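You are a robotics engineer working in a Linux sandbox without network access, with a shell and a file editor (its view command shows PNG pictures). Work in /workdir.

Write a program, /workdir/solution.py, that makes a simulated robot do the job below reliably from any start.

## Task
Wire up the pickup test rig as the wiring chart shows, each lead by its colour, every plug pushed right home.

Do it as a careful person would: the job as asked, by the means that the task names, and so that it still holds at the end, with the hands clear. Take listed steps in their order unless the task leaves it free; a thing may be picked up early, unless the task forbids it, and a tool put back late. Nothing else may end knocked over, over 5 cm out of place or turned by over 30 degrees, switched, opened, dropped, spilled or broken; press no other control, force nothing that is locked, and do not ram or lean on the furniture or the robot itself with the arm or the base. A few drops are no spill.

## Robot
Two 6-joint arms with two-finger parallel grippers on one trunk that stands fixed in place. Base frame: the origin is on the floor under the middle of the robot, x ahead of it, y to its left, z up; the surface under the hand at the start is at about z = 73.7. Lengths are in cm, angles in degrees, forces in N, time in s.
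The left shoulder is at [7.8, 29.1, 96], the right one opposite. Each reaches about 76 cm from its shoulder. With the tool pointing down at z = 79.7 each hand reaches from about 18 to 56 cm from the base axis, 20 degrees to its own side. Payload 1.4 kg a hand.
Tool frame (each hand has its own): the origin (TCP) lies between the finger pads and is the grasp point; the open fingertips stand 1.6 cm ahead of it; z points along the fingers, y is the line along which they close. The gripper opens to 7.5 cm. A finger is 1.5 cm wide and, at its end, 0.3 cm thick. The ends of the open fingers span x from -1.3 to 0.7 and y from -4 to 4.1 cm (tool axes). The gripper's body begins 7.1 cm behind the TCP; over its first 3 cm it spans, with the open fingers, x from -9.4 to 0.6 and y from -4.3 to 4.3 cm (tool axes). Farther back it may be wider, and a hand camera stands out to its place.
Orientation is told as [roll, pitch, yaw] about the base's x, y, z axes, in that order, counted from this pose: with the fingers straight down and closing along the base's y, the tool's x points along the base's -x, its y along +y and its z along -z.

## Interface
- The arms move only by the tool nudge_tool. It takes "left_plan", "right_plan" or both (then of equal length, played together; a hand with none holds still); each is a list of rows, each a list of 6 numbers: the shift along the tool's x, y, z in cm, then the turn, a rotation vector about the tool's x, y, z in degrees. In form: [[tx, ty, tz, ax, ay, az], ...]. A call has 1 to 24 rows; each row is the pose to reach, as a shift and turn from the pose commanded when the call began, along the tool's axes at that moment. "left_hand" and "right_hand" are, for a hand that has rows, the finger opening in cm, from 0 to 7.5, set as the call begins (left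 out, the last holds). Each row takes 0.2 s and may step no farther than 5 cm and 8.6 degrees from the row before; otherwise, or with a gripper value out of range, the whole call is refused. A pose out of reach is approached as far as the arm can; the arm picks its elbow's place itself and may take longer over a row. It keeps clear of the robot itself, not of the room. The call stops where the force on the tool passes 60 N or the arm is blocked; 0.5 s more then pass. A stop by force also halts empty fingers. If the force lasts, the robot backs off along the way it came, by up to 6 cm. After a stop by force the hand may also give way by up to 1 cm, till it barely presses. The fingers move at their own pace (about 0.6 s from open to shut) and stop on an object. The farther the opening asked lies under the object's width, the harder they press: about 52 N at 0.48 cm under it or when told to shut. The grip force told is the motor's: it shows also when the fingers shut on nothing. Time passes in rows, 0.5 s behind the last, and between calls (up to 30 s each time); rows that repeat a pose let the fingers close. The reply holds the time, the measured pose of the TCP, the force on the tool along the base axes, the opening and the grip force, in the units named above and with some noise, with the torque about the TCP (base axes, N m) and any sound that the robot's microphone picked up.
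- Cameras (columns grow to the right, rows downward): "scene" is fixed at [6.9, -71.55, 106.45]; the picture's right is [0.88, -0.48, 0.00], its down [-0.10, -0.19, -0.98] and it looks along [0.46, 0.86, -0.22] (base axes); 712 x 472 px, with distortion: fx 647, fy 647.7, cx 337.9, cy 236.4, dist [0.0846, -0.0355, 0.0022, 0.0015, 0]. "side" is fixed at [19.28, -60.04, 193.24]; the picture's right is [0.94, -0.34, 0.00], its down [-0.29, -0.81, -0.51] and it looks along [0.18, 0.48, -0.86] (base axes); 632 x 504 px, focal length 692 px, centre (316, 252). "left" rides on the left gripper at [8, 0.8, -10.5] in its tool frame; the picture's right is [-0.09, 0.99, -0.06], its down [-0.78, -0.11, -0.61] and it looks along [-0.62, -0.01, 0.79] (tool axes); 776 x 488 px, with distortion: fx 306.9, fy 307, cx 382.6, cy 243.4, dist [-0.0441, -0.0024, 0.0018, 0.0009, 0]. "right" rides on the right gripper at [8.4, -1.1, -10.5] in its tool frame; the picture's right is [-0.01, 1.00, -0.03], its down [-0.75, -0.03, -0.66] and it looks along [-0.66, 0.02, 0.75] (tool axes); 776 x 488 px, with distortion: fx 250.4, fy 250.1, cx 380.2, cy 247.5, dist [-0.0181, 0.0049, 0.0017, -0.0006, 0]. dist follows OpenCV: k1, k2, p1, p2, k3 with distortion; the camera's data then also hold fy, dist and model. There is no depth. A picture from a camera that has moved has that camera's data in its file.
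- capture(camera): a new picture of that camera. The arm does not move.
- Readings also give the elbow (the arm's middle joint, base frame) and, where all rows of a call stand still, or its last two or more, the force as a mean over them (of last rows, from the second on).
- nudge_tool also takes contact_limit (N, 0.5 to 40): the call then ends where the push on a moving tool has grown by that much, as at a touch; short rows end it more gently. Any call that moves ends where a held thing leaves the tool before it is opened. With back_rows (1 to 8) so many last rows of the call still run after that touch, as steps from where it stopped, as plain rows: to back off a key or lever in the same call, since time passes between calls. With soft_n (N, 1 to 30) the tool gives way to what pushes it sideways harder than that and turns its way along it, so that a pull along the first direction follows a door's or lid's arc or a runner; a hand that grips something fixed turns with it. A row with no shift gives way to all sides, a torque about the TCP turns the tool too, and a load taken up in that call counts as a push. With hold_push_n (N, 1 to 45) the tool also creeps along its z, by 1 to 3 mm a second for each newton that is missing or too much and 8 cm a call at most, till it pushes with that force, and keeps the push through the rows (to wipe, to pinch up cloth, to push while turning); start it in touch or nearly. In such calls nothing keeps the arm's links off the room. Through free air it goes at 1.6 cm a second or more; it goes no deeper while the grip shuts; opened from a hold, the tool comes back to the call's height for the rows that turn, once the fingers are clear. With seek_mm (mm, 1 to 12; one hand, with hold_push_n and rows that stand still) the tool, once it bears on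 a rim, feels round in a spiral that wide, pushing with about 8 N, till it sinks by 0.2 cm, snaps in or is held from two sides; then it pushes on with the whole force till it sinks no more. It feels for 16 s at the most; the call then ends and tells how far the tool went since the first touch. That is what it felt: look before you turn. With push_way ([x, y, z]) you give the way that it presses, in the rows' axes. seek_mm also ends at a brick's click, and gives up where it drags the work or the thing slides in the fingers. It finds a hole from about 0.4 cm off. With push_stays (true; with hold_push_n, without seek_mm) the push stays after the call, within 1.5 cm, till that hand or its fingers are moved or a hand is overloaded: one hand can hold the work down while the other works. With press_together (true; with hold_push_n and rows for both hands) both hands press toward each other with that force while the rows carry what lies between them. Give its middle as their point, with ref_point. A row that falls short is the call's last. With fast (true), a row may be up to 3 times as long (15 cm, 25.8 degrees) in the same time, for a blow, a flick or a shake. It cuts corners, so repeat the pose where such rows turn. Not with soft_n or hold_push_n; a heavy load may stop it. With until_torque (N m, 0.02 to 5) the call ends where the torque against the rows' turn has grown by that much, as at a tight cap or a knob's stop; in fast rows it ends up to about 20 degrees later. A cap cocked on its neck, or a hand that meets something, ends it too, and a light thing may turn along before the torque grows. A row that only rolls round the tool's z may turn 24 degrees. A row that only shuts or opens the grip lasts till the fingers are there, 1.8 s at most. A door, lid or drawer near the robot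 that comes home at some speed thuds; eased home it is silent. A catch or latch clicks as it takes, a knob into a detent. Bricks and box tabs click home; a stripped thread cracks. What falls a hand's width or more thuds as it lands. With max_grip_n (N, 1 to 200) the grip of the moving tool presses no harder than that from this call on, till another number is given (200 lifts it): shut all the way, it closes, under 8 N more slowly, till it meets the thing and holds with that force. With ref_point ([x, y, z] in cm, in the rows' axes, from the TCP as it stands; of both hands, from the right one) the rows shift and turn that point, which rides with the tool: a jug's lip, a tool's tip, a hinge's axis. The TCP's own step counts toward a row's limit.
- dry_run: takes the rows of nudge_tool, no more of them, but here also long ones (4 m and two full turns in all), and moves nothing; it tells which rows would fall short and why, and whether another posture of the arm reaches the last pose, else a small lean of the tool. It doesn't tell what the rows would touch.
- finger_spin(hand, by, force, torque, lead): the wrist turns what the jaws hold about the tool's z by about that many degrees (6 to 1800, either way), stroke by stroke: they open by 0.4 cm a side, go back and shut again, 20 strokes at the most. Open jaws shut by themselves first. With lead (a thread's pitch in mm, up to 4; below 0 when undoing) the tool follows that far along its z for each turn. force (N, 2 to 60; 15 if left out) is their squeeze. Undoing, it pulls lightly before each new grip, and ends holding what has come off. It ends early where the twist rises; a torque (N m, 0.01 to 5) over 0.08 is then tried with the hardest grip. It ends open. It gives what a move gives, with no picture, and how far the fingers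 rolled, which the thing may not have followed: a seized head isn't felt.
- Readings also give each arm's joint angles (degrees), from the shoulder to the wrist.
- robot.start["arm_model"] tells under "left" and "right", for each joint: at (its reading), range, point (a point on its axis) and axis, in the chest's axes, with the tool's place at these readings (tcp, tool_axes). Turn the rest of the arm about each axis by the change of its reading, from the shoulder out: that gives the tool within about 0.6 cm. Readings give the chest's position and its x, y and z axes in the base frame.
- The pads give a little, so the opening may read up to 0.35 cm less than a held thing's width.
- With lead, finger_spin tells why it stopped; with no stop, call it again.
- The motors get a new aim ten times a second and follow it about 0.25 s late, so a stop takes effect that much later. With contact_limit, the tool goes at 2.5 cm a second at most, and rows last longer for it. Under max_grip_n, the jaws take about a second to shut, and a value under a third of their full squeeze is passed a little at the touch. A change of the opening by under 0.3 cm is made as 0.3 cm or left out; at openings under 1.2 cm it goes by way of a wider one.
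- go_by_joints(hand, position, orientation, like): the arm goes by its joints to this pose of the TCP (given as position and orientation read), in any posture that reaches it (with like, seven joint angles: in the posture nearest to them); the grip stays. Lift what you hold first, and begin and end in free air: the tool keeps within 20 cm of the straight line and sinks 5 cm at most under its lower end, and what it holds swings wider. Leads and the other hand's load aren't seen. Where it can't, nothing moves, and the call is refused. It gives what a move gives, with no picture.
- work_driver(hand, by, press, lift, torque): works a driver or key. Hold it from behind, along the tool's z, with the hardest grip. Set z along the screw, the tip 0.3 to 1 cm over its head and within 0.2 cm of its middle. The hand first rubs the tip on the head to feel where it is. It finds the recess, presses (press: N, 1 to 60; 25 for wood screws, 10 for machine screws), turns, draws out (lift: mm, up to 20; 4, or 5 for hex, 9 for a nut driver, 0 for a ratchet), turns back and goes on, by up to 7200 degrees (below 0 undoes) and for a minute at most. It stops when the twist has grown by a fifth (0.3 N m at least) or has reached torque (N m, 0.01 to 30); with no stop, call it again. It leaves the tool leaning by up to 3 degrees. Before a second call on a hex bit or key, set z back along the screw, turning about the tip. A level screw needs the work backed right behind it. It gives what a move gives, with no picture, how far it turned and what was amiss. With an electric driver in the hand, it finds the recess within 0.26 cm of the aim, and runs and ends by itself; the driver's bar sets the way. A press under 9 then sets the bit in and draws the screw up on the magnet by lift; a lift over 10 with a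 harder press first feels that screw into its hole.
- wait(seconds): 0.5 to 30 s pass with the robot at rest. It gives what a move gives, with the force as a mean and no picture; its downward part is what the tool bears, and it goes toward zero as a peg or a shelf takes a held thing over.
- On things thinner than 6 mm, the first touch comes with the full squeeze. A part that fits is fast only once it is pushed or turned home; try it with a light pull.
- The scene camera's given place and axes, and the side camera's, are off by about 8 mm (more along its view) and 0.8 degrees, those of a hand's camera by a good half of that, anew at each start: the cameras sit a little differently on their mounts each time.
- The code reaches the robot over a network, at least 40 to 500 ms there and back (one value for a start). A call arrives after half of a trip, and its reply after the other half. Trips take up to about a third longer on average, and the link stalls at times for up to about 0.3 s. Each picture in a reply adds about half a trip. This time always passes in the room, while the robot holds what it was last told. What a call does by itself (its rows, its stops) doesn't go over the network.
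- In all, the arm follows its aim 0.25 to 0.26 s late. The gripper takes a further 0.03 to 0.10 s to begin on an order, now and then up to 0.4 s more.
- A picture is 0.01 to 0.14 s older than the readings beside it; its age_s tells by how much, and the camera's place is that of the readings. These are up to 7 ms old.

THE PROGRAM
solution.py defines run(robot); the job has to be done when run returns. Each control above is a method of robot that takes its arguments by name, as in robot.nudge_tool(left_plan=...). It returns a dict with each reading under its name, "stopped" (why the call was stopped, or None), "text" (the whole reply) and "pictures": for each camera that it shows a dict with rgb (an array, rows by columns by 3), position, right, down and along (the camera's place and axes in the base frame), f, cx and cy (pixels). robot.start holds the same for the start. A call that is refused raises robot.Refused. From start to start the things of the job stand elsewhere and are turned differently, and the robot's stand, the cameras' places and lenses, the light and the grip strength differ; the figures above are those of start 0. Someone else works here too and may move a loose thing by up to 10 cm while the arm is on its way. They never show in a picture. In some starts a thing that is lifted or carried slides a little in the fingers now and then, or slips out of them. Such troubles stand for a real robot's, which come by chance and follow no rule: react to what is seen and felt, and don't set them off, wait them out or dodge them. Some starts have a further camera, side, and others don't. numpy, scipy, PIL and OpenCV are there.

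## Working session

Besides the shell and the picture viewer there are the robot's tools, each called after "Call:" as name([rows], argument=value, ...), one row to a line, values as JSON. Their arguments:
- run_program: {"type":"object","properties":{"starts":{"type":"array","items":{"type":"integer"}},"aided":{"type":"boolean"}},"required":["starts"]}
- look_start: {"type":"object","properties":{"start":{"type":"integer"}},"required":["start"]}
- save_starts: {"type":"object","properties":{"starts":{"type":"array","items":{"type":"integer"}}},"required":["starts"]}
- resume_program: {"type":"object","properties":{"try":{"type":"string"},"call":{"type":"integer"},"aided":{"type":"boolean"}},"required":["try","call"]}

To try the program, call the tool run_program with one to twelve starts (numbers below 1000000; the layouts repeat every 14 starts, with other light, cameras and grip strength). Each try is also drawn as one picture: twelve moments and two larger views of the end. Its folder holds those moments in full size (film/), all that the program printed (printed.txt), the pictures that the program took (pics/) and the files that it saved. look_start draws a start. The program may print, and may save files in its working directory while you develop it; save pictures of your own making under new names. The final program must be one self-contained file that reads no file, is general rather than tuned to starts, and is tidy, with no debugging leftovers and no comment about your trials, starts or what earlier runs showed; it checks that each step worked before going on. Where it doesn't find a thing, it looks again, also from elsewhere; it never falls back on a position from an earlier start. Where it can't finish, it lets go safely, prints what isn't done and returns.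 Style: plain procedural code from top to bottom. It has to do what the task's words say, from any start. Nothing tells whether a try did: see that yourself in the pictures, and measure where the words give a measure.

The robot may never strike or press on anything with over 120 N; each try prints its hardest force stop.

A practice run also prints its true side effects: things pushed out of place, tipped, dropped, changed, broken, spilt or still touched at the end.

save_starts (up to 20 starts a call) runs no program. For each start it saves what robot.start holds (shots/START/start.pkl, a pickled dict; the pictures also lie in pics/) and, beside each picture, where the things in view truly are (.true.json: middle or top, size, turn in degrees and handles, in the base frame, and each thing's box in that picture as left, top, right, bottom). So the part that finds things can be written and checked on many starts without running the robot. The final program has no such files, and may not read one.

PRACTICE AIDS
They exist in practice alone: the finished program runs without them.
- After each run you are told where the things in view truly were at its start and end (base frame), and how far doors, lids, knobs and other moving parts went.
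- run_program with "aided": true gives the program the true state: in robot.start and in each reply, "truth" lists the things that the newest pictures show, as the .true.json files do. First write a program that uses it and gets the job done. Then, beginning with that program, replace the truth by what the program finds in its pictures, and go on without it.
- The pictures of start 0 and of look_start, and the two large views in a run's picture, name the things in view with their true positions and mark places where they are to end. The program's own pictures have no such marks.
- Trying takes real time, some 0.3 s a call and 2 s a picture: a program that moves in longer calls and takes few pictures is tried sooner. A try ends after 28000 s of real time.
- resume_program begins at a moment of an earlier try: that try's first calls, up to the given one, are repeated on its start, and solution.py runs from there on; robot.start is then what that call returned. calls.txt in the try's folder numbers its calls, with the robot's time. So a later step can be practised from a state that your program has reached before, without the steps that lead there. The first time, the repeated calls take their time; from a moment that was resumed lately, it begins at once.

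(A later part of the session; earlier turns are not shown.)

```bash
cd /workdir && wc -l src/*.py tools/*.py && cat src/10_motion.py src/20_camera.py
```

```text
  203 src/10_motion.py
   88 src/20_camera.py
  178 src/30_rig.py
  143 src/40_plugs.py
  220 src/50_travel.py
  213 src/60_grasp.py
  163 src/70_insert.py
    8 tools/build.py
   11 tools/crop.py
   16 tools/detrep.py
   23 tools/dettest.py
   54 tools/dev.py
   17 tools/lib.py
    5 tools/m180.py
   14 tools/mont.py
   18 tools/rigtest.py
 1374 total
import cv2
import numpy as np
from scipy.optimize import least_squares
from scipy.spatial.transform import Rotation

UP = np.array([0.0, 0.0, 1.0])
DOWNWARD = np.diag([-1.0, 1.0, -1.0])
STIFFNESS = np.array([80.0, 80.0, 80.0, 10.0, 10.0, 10.0])
DEAD_BAND = np.radians([0.35, 0.5, -0.45, 0.5, 0.45, 0.4])
FINGERTIP = (0.5, 0.17, 1.6)
FINGER = [(0.5, 0, 1.6), (0.5, 0.3, 1.6), (-0.5, 0, 1.6), (0.6, 0, -6.5), (0.6, 2.9, -5), (0.6, 2.6, -6.5),
          (-8, 0, -6), (-8, 2.6, -6)]
MOUNT_SPREAD = np.array([0.5, 0.5, 0.5, 0.008, 0.008, 0.008])
ARM_SPREAD = np.r_[np.radians([1, 1, 1, 3, 3, 3]), 0.4, 0.4, 0.4]
ARM_SAG = np.r_[np.radians([0, 0.45, 0.8, 0, 0, 0]), 0.45, 0, 0.15]
CAMERA_PLAY = np.array([0.1, 0.1, 0.1, 0.003, 0.003, 0.003])

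SOCKETS = ["BRIDGE", "MIDDLE", "NECK", "A", "B", "C", "selector OUT", "IN", "tuner OUT", "INPUT", "PHONES"]
SOCKET_GAPS = np.array([6.0, 6.0, 12.0, 4.7, 4.7, 5.9, 10.0, 5.4, 10.3, 8.0])
SOCKET_HEIGHT = 4.2
SMALL_PLUG = {"radius": 0.55, "half": 1.4, "pin": 1.4, "pin_radius": 0.175, "hold": -0.55}
LARGE_PLUG = {"radius": 0.7, "half": 1.7, "pin": 3.0, "pin_radius": 0.315, "hold": -0.9}
BOOT_LENGTH, BOOT_RADIUS = 1.0, 0.33
PLUGS = {"red": SMALL_PLUG, "yellow": SMALL_PLUG, "green": SMALL_PLUG, "blue": LARGE_PLUG, "white": LARGE_PLUG}
CORD_RADIUS = 0.22
CELL, FACE_CELL, PATCH = 0.1, 0.05, 11
MIN_SCORE = 0.1
PLUG_TILT = 35
HOVER, CARRY = 4.5, 7.5
TOE = np.array([0.5, 0.0, 1.6])
LOOK_OPENING = 5.0
STANDOFF, RUN_UP = 0.6, 2.0
FLEX, MAX_PUSH = 0.031, 44
SEARCH_PATTERN = [(0, 0), (0, 0.2), (0, -0.2), (0.2, 0), (-0.2, 0), (0, 0.4), (0, -0.4)]
BENCH_GUESS = 74.0
MAP_CORNER, MAP_SIZE = np.array([-20.0, -110.0]), (1200, 2200)
WIRING = [("red", "NECK", "A"), ("yellow", "MIDDLE", "B"), ("green", "BRIDGE", "C"),
          ("blue", "selector OUT", "IN"), ("white", "tuner OUT", "INPUT")]


# ---------------------------------------------------------------- geometry

def frame(rotation, position):
    result = np.eye(4)
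    result[:3, :3], result[:3, 3] = rotation, position
    return result


def spin(vector):
    return cv2.Rodrigues(np.asarray(vector, float))[0]


def turn_of(rotation):
    return Rotation.from_matrix(rotation).as_rotvec()


def unit(vector):
    return vector / np.linalg.norm(vector, axis=-1, keepdims=True)


def apply(pose, points):
    return np.asarray(points, float) @ pose[:3, :3].T + pose[:3, 3]


def shifted(pose, shift):
    return frame(pose[:3, :3], pose[:3, 3] + shift)


def heading(yaw):
    return np.array([np.cos(yaw), np.sin(yaw), 0.0])


def wrap(angle):
    return (angle + np.pi) % (2 * np.pi) - np.pi


def ramp(value, low, high):
    return np.clip((value - low) / (high - low), 0, 1)


def hand_pose(place, yaw=0.0, tilt=0.0, point=(0, 0, 0), roll=0.0):
    """Tool pose with a tool point at a place and the fingers tilted ahead by degrees."""
    rotation = spin(UP * yaw) @ spin(np.radians([roll, 0, 0])) @ spin(np.radians([0, -tilt, 0])) @ DOWNWARD
    return frame(rotation, place - rotation @ np.asarray(point, float))


# ---------------------------------------------------------------- arms

def read_pose(reply, name):
    rotation = Rotation.from_euler("xyz", reply[name + "_orientation"], degrees=True).as_matrix()
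    return frame(rotation @ DOWNWARD, reply[name + "_position"])


def make_arm(robot, name):
    start = robot.start
    model, picture = start["arm_model"][name], start["pictures"][name]
    point, axis = np.array(model["point"]), np.array(model["axis"])
    wrist = point[6] + axis[6] * ((point[5] - point[6]) @ axis[6])
    tool = read_pose(start, name)
    lens_axes = Rotation.from_matrix(np.array([picture["right"], picture["down"], picture["along"]]).T)
    arm = {
        "robot": robot, "name": name, "side": 1 if name == "left" else -1,
        "base": np.r_[point[0, :2], point[1, 2]] + start["chest position"],
        "shoulder": np.linalg.norm((point[1] - point[0])[:2]),
        "links": np.linalg.norm([point[3] - point[1], point[4] - point[3], wrist - point[4]], axis=1),
        "wrist": np.array(model["tool_axes"]) @ (wrist - model["tcp"]),
        "offsets": np.zeros(6), "shift": np.zeros(3), "load": [], "parked": False,
        "mount": np.linalg.inv(tool) @ frame(lens_axes.as_matrix(), picture["position"]),
        "focal": np.array([picture["f"], picture.get("fy", picture["f"])]),
        "centre": np.array([picture["cx"], picture["cy"]]),
        "dist": np.array(picture.get("dist", np.zeros(5)), float),
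        "size": picture["rgb"].shape[:2],
    }
    arm["given_mount"] = arm["mount"]
    take_readings(arm, start)
    arm["aim"] = arm["first_joints"] = arm["joints"]
    limits = np.radians(np.array(model["range"]).T - model["at"])[:, [0, 1, 3, 4, 5, 6]] + arm["joints"]
    limits[:, [0, 4, 5]] = np.outer([-0.5, 0.5], np.ptp(limits[:, [0, 4, 5]], axis=0))
    arm["limits"] = limits
    return arm


def take_readings(arm, reply):
    arm["joints"] = inverse(arm, read_pose(reply, arm["name"]))
    arm["opening"] = reply[arm["name"] + "_gripper_width"]
    arm["force"] = np.array(reply[arm["name"] + "_force"])


def forward(arm, joints):
    lean, swivel = np.cumsum(joints[1:4]), spin(UP * joints[0])
    rotation = swivel @ spin([0, lean[2], 0]) @ spin([joints[4], 0, 0]) @ spin(UP * joints[5])
    wrist = swivel @ [arm["shoulder"] + arm["links"] @ np.sin(lean), 0, arm["links"] @ np.cos(lean)]
    return frame(rotation, arm["base"] + wrist - rotation @ arm["wrist"])


def inverse(arm, pose):
    """Joint angles for a tool pose; the elbow comes out straight where it is too far."""
    upper, fore, last = arm["links"]
    wrist = apply(pose, arm["wrist"]) - arm["base"]
    swivel = np.arctan2(wrist[1], wrist[0])
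    rotation = spin(-UP * swivel) @ pose[:3, :3]
    lean = np.arctan2(rotation[0, 2], rotation[2, 2]) % (2 * np.pi)
    out = np.hypot(wrist[0], wrist[1]) - arm["shoulder"] - last * np.sin(lean)
    up = wrist[2] - last * np.cos(lean)
    elbow = np.arccos(np.clip((out ** 2 + up ** 2 - upper ** 2 - fore ** 2) / (2 * upper * fore), -1, 1))
    shoulder = np.arctan2(out, up) - np.arctan2(fore * np.sin(elbow), upper + fore * np.cos(elbow))
    return np.array([swivel, shoulder, elbow, lean - shoulder - elbow,
                     -np.arcsin(rotation[1, 2]), np.arctan2(rotation[1, 0], rotation[1, 1])])


def true_pose(arm, joints):
    return shifted(forward(arm, joints + arm["offsets"]), arm["shift"])


def joints_for(arm, pose):
    return inverse(arm, shifted(pose, -arm["shift"])) - arm["offsets"]


def rows_between(arm, origin, path):
    back = np.linalg.inv(forward(arm, origin))
    steps = [back @ forward(arm, joints) for joints in path]
    return [np.r_[step[:3, 3], np.degrees(turn_of(step[:3, :3]))].tolist() for step in steps]


def subdivide(arm, origin, goal, stride=4.0):
    """Even joint steps from origin to goal, each short enough for one row."""
    count = 1
    while True:
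        path = list(np.linspace(origin, goal, count + 1))
        rows = np.array([rows_between(arm, a, [b])[0] for a, b in zip(path, path[1:])])
        excess = max(np.linalg.norm(rows[:, :3], axis=1).max() / stride,
                     np.linalg.norm(rows[:, 3:], axis=1).max() / 8.0)
        if excess <= 1:
            return path[1:]
        count = int(np.ceil(count * excess))


def move(arm, waypoints, opening=None, stride=4.0, pressing=False):
    """Go through joint waypoints. False where the arm was stopped or fell short."""
    path = []
    for goal in waypoints:
        path += subdivide(arm, path[-1] if path else arm["aim"], goal, stride)
    grip = {} if opening is None else {arm["name"] + "_hand": float(opening)}
    arm["text"], arm["parked"] = "", False
    for first in range(0, len(path), 24):
        part = path[first:first + 24]
        reply = arm["robot"].nudge_tool(**{arm["name"] + "_plan": rows_between(arm, arm["aim"], part)}, **grip)
        take_readings(arm, reply)
        arm["aim"] = part[-1]
        arm["text"] += reply["text"]
        if "heard" in reply["text"]: print("  HEARD", [l for l in reply["text"].split("\n") if "heard" in l])  #D
        astray = not pressing and np.abs(arm["joints"] - arm["aim"]).max() > np.radians(6)
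        if reply["stopped"] or "out of reach" in reply["text"] or astray:
            print("SHORT", arm["name"], reply["stopped"], astray, [l for l in reply["text"].split("\n") if not l.startswith(("left_", "right_", "chest"))])  #D
            arm["aim"] = arm["joints"]
            return False
    return True


def dither(joints):
    """A dying wiggle that leaves every joint in the middle of its friction band."""
    return [joints + DEAD_BAND * size for size in (0, 3, -2.6, 2.2, -1.8, 1.5, -1.2, 0.9, -0.6, 0)]


# ---------------------------------------------------------------- hand cameras

def project(arm, camera, points):
    """Pixels of points for a camera pose; what is far out of view lands off the picture."""
    local = (np.asarray(points, float) - camera[:3, 3]) @ camera[:3, :3]
    depth = np.maximum(local[..., 2], 1e-3)
    x, y = np.clip(local[..., 0] / depth, -3, 3), np.clip(local[..., 1] / depth, -3, 3)
    k1, k2, p1, p2, k3 = arm["dist"]
    square = x * x + y * y
    radial = 1 + square * (k1 + square * (k2 + square * k3))
    bent = np.stack([x * radial + 2 * p1 * x * y + p2 * (square + 2 * x * x),
                     y * radial + 2 * p2 * x * y + p1 * (square + 2 * y * y)], -1)
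    unfolded = (square < 8) & (1 + square * (3 * k1 + square * (5 * k2 + 7 * k3 * square)) > 0.1)
    return np.where(unfolded[..., None], bent * arm["focal"] + arm["centre"], -1000.0)


def sample(image, pixels):
    grid = np.asarray(pixels, np.float32)
    flat = grid.reshape(-1, grid.shape[-2], 2)
    return cv2.remap(image, flat, None, cv2.INTER_LINEAR).reshape(grid.shape[:-1] + image.shape[2:])


def finger_corners(side, opening):
    inner = side * opening / 2
    return np.array([[x, inner + side * y, z] for x, y, z in FINGER])


def unblocked(arm, opening, margin=3):
    """Mask of the pixels that the hand's own gripper leaves free."""
    blocked = np.zeros(arm["size"], np.uint8)
    body = [[x, y, z] for x in (-9.4, 0.6) for y in (-5.2, 5.2) for z in (-6.3, -12)]
    for corners in (finger_corners(1, opening), finger_corners(-1, opening), np.array(body)):
        pixels = project(arm, arm["mount"], np.linspace(corners[:, None], corners[None], 5).reshape(-1, 3))
        pixels = pixels[pixels[:, 0] > -1000]
        cv2.fillConvexPoly(blocked, cv2.convexHull(pixels.round().astype(np.int32)), 1)
    return 1 - cv2.dilate(blocked, np.ones((2 * margin + 1, 2 * margin + 1))).astype(np.float32)


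def look(arm):
    rgb = arm["robot"].capture(camera=arm["name"])["pictures"][arm["name"]]["rgb"]
    return {"arm": arm, "rgb": np.asarray(rgb), "joints": arm["joints"], "opening": arm["opening"]}


def camera_of(view):
    return true_pose(view["arm"], view["joints"]) @ view["arm"]["mount"]


def find_fingertip(arm, brightness, y):
    """Pixel of the end of the finger at tool y: the far end of a dark wedge."""
    across, along = np.meshgrid(np.arange(-2, 2, 0.015), np.arange(-1.5, 5, 0.025))
    pixels = project(arm, arm["mount"], np.stack([np.full_like(along, FINGERTIP[0]), y + across, along], -1))
    patch = sample(brightness, pixels)
    dark = np.percentile(patch, 4)
    level = dark + 0.35 * (np.percentile(patch, 60) - dark)
    for _ in range(2):
        parts = cv2.connectedComponents((patch <= level).astype(np.uint8))[1]
        rows, columns = np.nonzero(parts == 1 + np.argmax(np.bincount(parts[0], minlength=2)[1:]))
        row, column = rows.max(), round(columns[rows >= rows.max() - 3].mean())
        level = (dark + np.median(patch[row:row + 20, max(column - 15, 0):column + 15])) / 2
    return pixels[row, column]


def fingertip_error(arm):
    x, y, z = FINGERTIP
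    half = arm["tips_opening"] / 2 + y
    return (project(arm, arm["mount"], [[x, half, z], [x, -half, z]]) - arm["tips"]).ravel()


def set_mount(arm, change):
    given = arm["given_mount"]
    arm["mount"] = frame(spin(change[3:]) @ given[:3, :3], given[:3, 3] + change[:3])


def calibrate_mount(arm, views):
    """Correct the camera's place on the hand by where it sees the open fingertips."""
    brightness = np.max([view["rgb"].mean(2, dtype=np.float32) for view in views], 0)
    arm["tips_opening"] = views[0]["opening"]
    arm["tips"] = np.array([find_fingertip(arm, brightness, side * arm["tips_opening"] / 2) for side in (1, -1)])

    def errors(change):
        set_mount(arm, change * MOUNT_SPREAD)
        return np.r_[fingertip_error(arm) / 0.2, change]

    fit = least_squares(errors, np.zeros(6))
    arm["fit"] = np.r_[fit.x, np.zeros(9)]
    return np.abs(errors(fit.x)).max() < 4.5
```

```bash
cd /workdir && cat src/30_rig.py src/40_plugs.py
```

```text
# ---------------------------------------------------------------- the rig
# The rig's frame lies in the row of sockets: x into the boxes, y to the left, z up.

def socket_places(gaps):
    along = -np.r_[0, np.cumsum(gaps)]
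    return np.outer(along - along[SOCKETS.index("C")], [0, 1, 0])


def socket_place(rig, socket, shift=(0, 0, 0)):
    return apply(rig["pose"], rig["sockets"][SOCKETS.index(socket)] + shift)


def face_grid(ys, zs):
    y, z = np.meshgrid(ys, zs)
    return np.stack([np.zeros_like(y), y, z], -1)


def hole_scores(grey, step):
    """How much each place of a straightened picture looks like a dark hole in an even, light ring."""
    grey = cv2.GaussianBlur(grey, (0, 0), 0.08 / step)
    angles = np.arange(12) * np.pi / 6
    ring = np.array([np.roll(grey, (round(0.65 / step * np.sin(a)), round(0.65 / step * np.cos(a))), (0, 1))
                     for a in angles])
    return (ring.min(0) - grey - 0.3 * np.ptp(ring, axis=0)) / (ring.mean(0) + 20)


def hole_centre(view, camera, place):
    """Pixel of the middle of the dark hole near a place on the rig's face."""
    grey = view["rgb"].mean(2, dtype=np.float32)
    grid = face_grid(np.linspace(-0.7, 0.7, 29), np.linspace(-0.7, 0.7, 29))
    radius = np.linalg.norm(grid, axis=-1)
    for _ in range(4):
        patch = sample(grey, project(view["arm"], camera, grid + place))
        ring = np.median(patch[(radius > 0.55) & (radius < 0.7)])
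        weight = np.maximum(0.7 * ring + 0.3 * patch[radius < 0.3].min() - patch, 1e-6) * (radius < 0.6)
        place = place + (grid * weight[..., None]).sum((0, 1)) / weight.sum()
    return project(view["arm"], camera, place)


def find_sockets(view, rig, slack):
    """Match the row of sockets in a picture, up to slack cm from where the rig is believed to be."""
    arm, step = view["arm"], 0.1
    camera = np.linalg.inv(rig["pose"]) @ camera_of(view)
    ys = np.arange(-55, 55, step) + camera[1, 3]
    zs = np.arange(-min(slack, 10) - 1, min(slack, 10) + 1, step)
    grid = face_grid(ys, zs)
    pixels = project(arm, camera, grid)
    sight = grid - camera[:3, 3]
    usable = (sample(unblocked(arm, view["opening"]), pixels) > 0.99)
    usable &= arm["focal"][0] * sight[..., 0] / (sight ** 2).sum(-1) > 2.5
    scores = hole_scores(sample(view["rgb"].mean(2, dtype=np.float32), pixels), step)
    scores *= cv2.erode(usable.astype(np.uint8), np.ones((13, 13)), borderValue=0)
    rows, columns = np.nonzero((scores == cv2.dilate(scores, np.ones((11, 11)))) & (scores > 0.06))
    best = np.argsort(-scores[rows, columns])[:25]
    holes = grid[rows[best], columns[best]]
    weights = np.minimum(scores[rows[best], columns[best]], 0.2)
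    along = rig["sockets"][:, 1] - camera[1, 3]
    first, second = np.triu_indices(len(along), 1)
    warped = along / (1 + np.linspace(-0.009, 0.009, 19)[:, None] * along)
    shares = (warped[:, None] - warped[:, first, None]) / (warped[:, second] - warped[:, first])[..., None]
    spans = (warped[:, first] - warped[:, second]).ravel()
    shares = shares.reshape(-1, len(along))
    starts = np.tile(rig["sockets"][first, 1], len(warped))
    top, match = 0.0, {}
    for a in holes:
        for b in holes:
            if a[1] - b[1] < 3 or abs(a[2] - b[2]) > 0.25 * (a[1] - b[1]):
                continue
            fits = (np.abs(np.log(spans / (a[1] - b[1]))) < 0.15 + 0.01 * slack) & (np.abs(starts - a[1]) < slack)
            if not fits.any():
                continue
            guesses = a + shares[fits, :, None] * (b - a)
            misses = (((guesses[:, :, None] - holes) / [1, 0.6, 0.3]) ** 2).sum(-1)
            gains = weights * np.maximum(1 - misses, 0)
            totals = gains.max(2).sum(1)
            if totals.max() > top:
                top, gain = totals.max(), gains[totals.argmax()]
                match = {index: holes[row.argmax()] for index, row in enumerate(gain) if row.any()}
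    view["holes"] = {index: hole_centre(view, camera, place) for index, place in match.items() if len(match) > 3}
    return len(view["holes"])


def hole_errors(view, rig, camera):
    places = apply(rig["pose"], rig["sockets"][list(view["holes"])])
    return (project(view["arm"], camera, places) - list(view["holes"].values())).ravel()


def nudged(camera, change):
    return frame(spin(change[3:]) @ camera[:3, :3], camera[:3, 3] + change[:3])


def calibrate(rig, views):
    """Fit the rig's place and the errors of the arms and their cameras to all sockets seen so far."""
    views = [view for view in views if view["holes"]]
    arms = list({view["arm"]["name"]: view["arm"] for view in views}.values())
    whitening = []
    for view in views:
        camera = camera_of(view)
        play = np.array([hole_errors(view, rig, nudged(camera, change)) for change in np.diag(CAMERA_PLAY)])
        play -= hole_errors(view, rig, camera)
        whitening.append(np.linalg.inv(np.linalg.cholesky(play.T @ play + 0.25 ** 2 * np.eye(play.shape[1]))))

    def errors(values):
        rig["fit"] = values[:15]
        rig["yaw"], rig["bench"] = values[3] / 50, values[2] - SOCKET_HEIGHT
        rig["pose"] = frame(spin(UP * rig["yaw"]), values[:3])
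        rig["sockets"] = socket_places(SOCKET_GAPS * (1 + 0.01 * values[4]) + 0.05 * values[5:15])
        for arm, fit in zip(arms, values[15:].reshape(-1, 15)):
            arm["fit"] = fit
            set_mount(arm, fit[:6] * MOUNT_SPREAD)
            arm["offsets"], shift = np.split(ARM_SAG + fit[6:] * ARM_SPREAD, [6])
            drift = forward(arm, arm["first_joints"] + arm["offsets"]) - forward(arm, arm["first_joints"])
            arm["shift"] = shift - drift[:3, 3]
        seen = np.concatenate([white @ hole_errors(view, rig, camera_of(view)) for view, white in zip(views, whitening)])
        tips = [fingertip_error(arm) / 0.2 for arm in arms]
        return np.concatenate([seen / (1 + (seen / 3) ** 2) ** 0.25, *tips, values[4:]])

    fit = least_squares(errors, np.concatenate([rig["fit"], *[arm["fit"] for arm in arms]]), ftol=1e-4, max_nfev=30)
    errors(fit.x)
    for view, white in zip(views, whitening):
        view["misfit"] = np.sqrt(np.mean((white @ hole_errors(view, rig, camera_of(view))) ** 2))


def refine_camera(arm, camera, places, pixels):
    """The camera pose near a given one that shows known places at these pixels, and who agrees."""
    def errors(change):
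        misses = (project(arm, nudged(camera, 3 * CAMERA_PLAY * change), places) - pixels).ravel() / 0.3
        return np.r_[misses / (1 + (misses / 2) ** 2) ** 0.35, change]

    camera = nudged(camera, 3 * CAMERA_PLAY * least_squares(errors, np.zeros(6), ftol=1e-5).x)
    return camera, np.linalg.norm(project(arm, camera, places) - pixels, axis=1) < 1.2


def face_picture(view, camera, grid):
    pixels = project(view["arm"], camera, grid)
    grey = cv2.GaussianBlur(sample(view["rgb"].mean(2, dtype=np.float32), pixels), (0, 0), 1)
    return grey, sample(unblocked(view["arm"], view["opening"], 1), pixels) > 0.99


def learn_face(rig, socket, view):
    """Keep the lettering round a socket, to find the socket by when a plug hides it."""
    camera = np.linalg.inv(rig["pose"]) @ camera_of(view)
    camera, _ = refine_camera(view["arm"], camera, rig["sockets"][list(view["holes"])], list(view["holes"].values()))
    grid = face_grid(np.arange(-15, 15, FACE_CELL), np.arange(-6, 5, FACE_CELL)) + rig["sockets"][SOCKETS.index(socket)]
    grey, seen = face_picture(view, camera, grid)
    on_box = (np.abs(grid[..., 1, None] - rig["sockets"][:, 1]).min(-1) < 2.4) & (np.abs(grid[..., 2] + 0.45) < 3.3)
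    on_box[:, :30] = on_box[:, -30:] = False
    usable = cv2.erode((seen & on_box).astype(np.uint8), np.ones((2 * PATCH + 1,) * 2))
    corners = cv2.goodFeaturesToTrack(np.log(grey + 20), 120, 0.04, PATCH, mask=usable, blockSize=PATCH)
    rig["faces"][socket] = {"grid": grid, "grey": grey, "corners": corners[:, 0].astype(int)}


def locate_camera(rig, socket, view):
    """The camera's pose in the rig's frame, from the lettering round a socket; None where it doesn't match."""
    face, arm = rig["faces"][socket], view["arm"]
    camera = np.linalg.inv(rig["pose"]) @ camera_of(view)
    for reach in (28, 8):
        grey, _ = face_picture(view, camera, face["grid"])
        places, shifts = [], []
        for column, row in face["corners"]:
            patch = face["grey"][row - PATCH:row + PATCH + 1, column - PATCH:column + PATCH + 1]
            wide = PATCH + reach
            scores = cv2.matchTemplate(grey[row - wide:row + wide + 1, column - wide:column + wide + 1], patch,
                                       cv2.TM_CCOEFF_NORMED)
            v, u = np.unravel_index(scores.argmax(), scores.shape)
            if scores[v, u] > 0.8 and 0 < min(u, v) and max(u, v) < 2 * reach:
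                fine = [(a - c) / (2 * (a - 2 * b + c) - 1e-9) for a, b, c in (scores[v, u - 1:u + 2], scores[v - 1:v + 2, u])]
                places.append(face["grid"][row, column])
                shifts.append(np.array([0, u + fine[0] - reach, v + fine[1] - reach]) * FACE_CELL)
        if len(places) < 8:
            return None
        alike = np.linalg.norm(shifts - np.median(shifts, 0), axis=1) < 0.5
        places, shifts = np.array(places)[alike], np.array(shifts)[alike]
        camera, agree = refine_camera(arm, camera, places, project(arm, camera, places + shifts))
    view["agree"] = (int(agree.sum()), len(face["corners"]))  #D
    return camera if agree.sum() >= 8 else None


# ---------------------------------------------------------------- seeing plugs

def colour_maps(rgb, backdrop):
    """For each lead colour and for black: how far each pixel has it, judged against the bench's colour."""
    r, g, b = np.moveaxis(np.log((rgb + np.float32(8)) / (backdrop + np.float32(8))), -1, 0)
    maps = {
        "red": ramp(r - g, 0.2, 0.6),
        "yellow": ramp((r + g) / 2 - b - 1.2 * np.abs(r - g), 0.1, 0.42),
        "green": ramp(g - r, 0.2, 0.6) * ramp(g - b, -0.3, -0.15),
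        "blue": ramp(b - r, 0.35, 0.9) * ramp(b - g, 0.15, 0.3) * ramp(-r, 0, 0.2),
        "white": ramp(b, 0.12, 0.38) * ramp(r, -0.15, 0.0),
    }
    dark = ramp(-np.maximum(np.maximum(r, g), b), 0.35, 0.85)
    maps = {colour: share * (1 - dark) for colour, share in maps.items()}
    return dict(maps, dark=dark)


def cover(sights, origin, axis, start, end, radius, blur):
    """Soft outline of a stretch of cylinder along sight lines; origin is told from the camera."""
    cosine = sights @ axis
    sine = np.sqrt(np.maximum(1 - cosine ** 2, 1e-6))
    aside = np.abs(sights @ np.cross(axis, origin)) / sine
    along = (cosine * (sights @ origin) - axis @ origin) / sine
    chord = np.sqrt(np.maximum(radius ** 2 - aside ** 2, 0)) * np.abs(cosine)
    inside = np.minimum(along - start * sine, end * sine - along) + chord
    return ramp(radius - aside, -blur, blur) * ramp(inside, -blur, blur)


def draw_plug(sights, origin, axis, shape, blur):
    """What is seen of the cord's end, the boot, the barrel and the pin of a plug."""
    back = -shape["half"] - BOOT_LENGTH
    parts = [cover(sights, origin, axis, *stretch, blur) for stretch in (
        (back - 0.8, back, CORD_RADIUS), (back, -shape["half"], BOOT_RADIUS),
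        (-shape["half"], shape["half"], shape["radius"]),
        (shape["half"], shape["half"] + shape["pin"], shape["pin_radius"]))]
    hidden = 0
    for index in range(4) if axis @ origin > 0 else range(3, -1, -1):
        parts[index] = parts[index] * (1 - hidden)
        hidden = hidden + parts[index]
    return parts


def bench_grid(middle, reach, height):
    steps = np.arange(-round(reach / CELL), round(reach / CELL) + 1) * CELL
    y, x = np.meshgrid(middle[1] + steps, middle[0] + steps)
    return np.stack([x, y, np.full_like(x, height)], -1)


def flatten(view, rig):
    """Lay a picture flat on the bench and sort its colours."""
    arm, camera = view["arm"], camera_of(view)
    height = camera[2, 3] - rig["bench"]
    middle = camera[:3, 3] + camera[:3, 2] * 6
    grid = bench_grid((middle / CELL).round() * CELL, np.clip(1.4 * height, 22, 36), rig["bench"] + 0.4)
    pixels = project(arm, camera, grid)
    rgb = sample(view["rgb"], pixels)
    seen = sample(unblocked(arm, view["opening"], 1), pixels) > 0.99
    seen &= apply(np.linalg.inv(rig["pose"]), grid)[..., 0] < -0.2
    sights = unit(grid - camera[:3, 3])
    for socket in rig["plugged"]:
        origin = socket_place(rig, socket) - camera[:3, 3]
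        seen &= cover(sights, origin, rig["pose"][:3, 0], -4.6, 0, 1.1, 0.1) == 0
    coarse, coarse_seen = rgb[::4, ::4], seen[::4, ::4]
    typical = np.median(coarse[coarse_seen], 0) if coarse_seen.any() else np.full(3, 128)
    ratio = np.log((coarse + 8.0) / (typical + 8))
    bare = (coarse_seen & (np.ptp(ratio, axis=2) < 0.18) & (np.abs(ratio.mean(2) + 0.15) < 0.6))[..., None]
    spread = cv2.GaussianBlur(np.dstack([coarse * bare, bare]).astype(np.float32), (0, 0), 5)
    filled = np.where(bare, coarse, (spread[..., :3] + 0.01 * typical) / (spread[..., 3:] + 0.01))
    backdrop = cv2.resize(cv2.medianBlur(filled.astype(np.uint8), 13), seen.shape[::-1])
    return {"grid": grid, "seen": seen, "maps": colour_maps(rgb, backdrop), "eye": camera[:3, 3], "rgb": rgb,
            "sights": sights, "focal": arm["focal"][0],
            "bench": rig["bench"], "typical": typical}


def fit_lying_plug(flat, colour, row, column):
    """The best plug of a colour, lying flat, around a cell of a flattened picture."""
    shape = PLUGS[colour]
    reach = round((shape["half"] + BOOT_LENGTH + 1.6) / CELL)
    window = np.s_[max(row - reach, 0):row + reach, max(column - reach, 0):column + reach]
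    seen = flat["seen"][window]
    sights, own, dark = (field[window][seen] for field in (flat["sights"], flat["maps"][colour], flat["maps"]["dark"]))
    sight = flat["sights"][row, column]
    first = sight * (flat["bench"] + shape["radius"] - flat["eye"][2]) / sight[2]
    blur = max(0.1, 1.3 * np.linalg.norm(first) / flat["focal"])

    def errors(values, skip=1):
        cord, boot, barrel, pin = draw_plug(sights[::skip], first + [*values[:2], 0], heading(values[2]), shape, blur)
        return np.r_[own[::skip] - barrel - 0.8 * cord, 1.2 * (dark[::skip] - 0.8 * boot - 0.2 * pin)]

    guesses = [np.r_[heading(yaw)[:2] * slide, yaw] for yaw in np.radians(range(360, 720, 20)) for slide in (-0.8, 0, 0.8)]
    guess = min(guesses, key=lambda guess: (errors(guess, 7) ** 2).sum())
    fits = [least_squares(errors, guess + [0, 0, flip], ftol=1e-3, max_nfev=15) for flip in (0, np.pi)]
    x, y, yaw = min(fits, key=lambda fit: fit.cost).x
    origin, axis = first + [x, y, 0], heading(yaw)
    sights, own, dark = flat["sights"][window], flat["maps"][colour][window], flat["maps"]["dark"][window]
    cord, boot, barrel, pin = draw_plug(sights, origin, axis, shape, blur)
    halo = cover(sights, origin, axis, -shape["half"] - 0.8, shape["half"] + 0.8, shape["radius"] + 0.6, blur)
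    halo *= cord + boot + barrel + pin < 0.01

    flanks = barrel * (1 - cover(sights, origin, axis, -9, 9, CORD_RADIUS, blur))

    def share(field, part):
        return (field * seen * part ** 2).sum() / max((part ** 2).sum(), 1e-6)

    return {"colour": colour, "place": flat["eye"] + origin, "yaw": wrap(yaw),
            "terms": (share(own, barrel), share(own, halo), share(dark, boot), share(own, cord), share(1, halo), share(dark, pin), abs(fits[0].cost - fits[1].cost)),  #D
            "score": share(own, flanks) - share(own, halo) / max(share(1, halo), 0.1)
            + min(share(dark, boot), 0.5) + 0.3 * share(own, cord) - 0.8}


def find_plugs(flat, colour):
    """The plugs of a colour that lie in a flattened picture, best first."""
    own = flat["maps"][colour] * flat["seen"]
    thickness = cv2.GaussianBlur(own, (0, 0), 0.3 / CELL)
    cores = cv2.GaussianBlur(ramp(thickness, 0.6, 0.9), (0, 0), 0.3 / CELL)
    cores *= cv2.dilate(flat["maps"]["dark"] * flat["seen"], np.ones((round(5.5 / CELL),) * 2)) > 0.4
    cores *= cv2.GaussianBlur(own, (0, 0), 1.2 / CELL) < 0.65
    plugs = []
    while cores.max() > 0.15 and len(plugs) < 12:
        row, column = np.unravel_index(cores.argmax(), cores.shape)
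        plugs.append(fit_lying_plug(flat, colour, row, column))
        cv2.circle(cores, (column, row), round(1.2 / CELL), 0, -1)
    return distinct(plugs)


def along_plug(plug, distance):
    return plug["place"] + heading(plug["yaw"]) * distance


def same_plug(one, other):
    boot = -PLUGS[one["colour"]]["half"] - 0.5
    return one["colour"] == other["colour"] and any(
        np.linalg.norm(along_plug(one, distance) - along_plug(other, distance)) < 0.9 for distance in (0, boot))


def distinct(plugs):
    kept = []
    for plug in sorted(plugs, key=lambda plug: -plug["score"]):
        if plug["score"] > MIN_SCORE and not any(same_plug(plug, other) for other in kept):
            kept.append(plug)
    return kept
```

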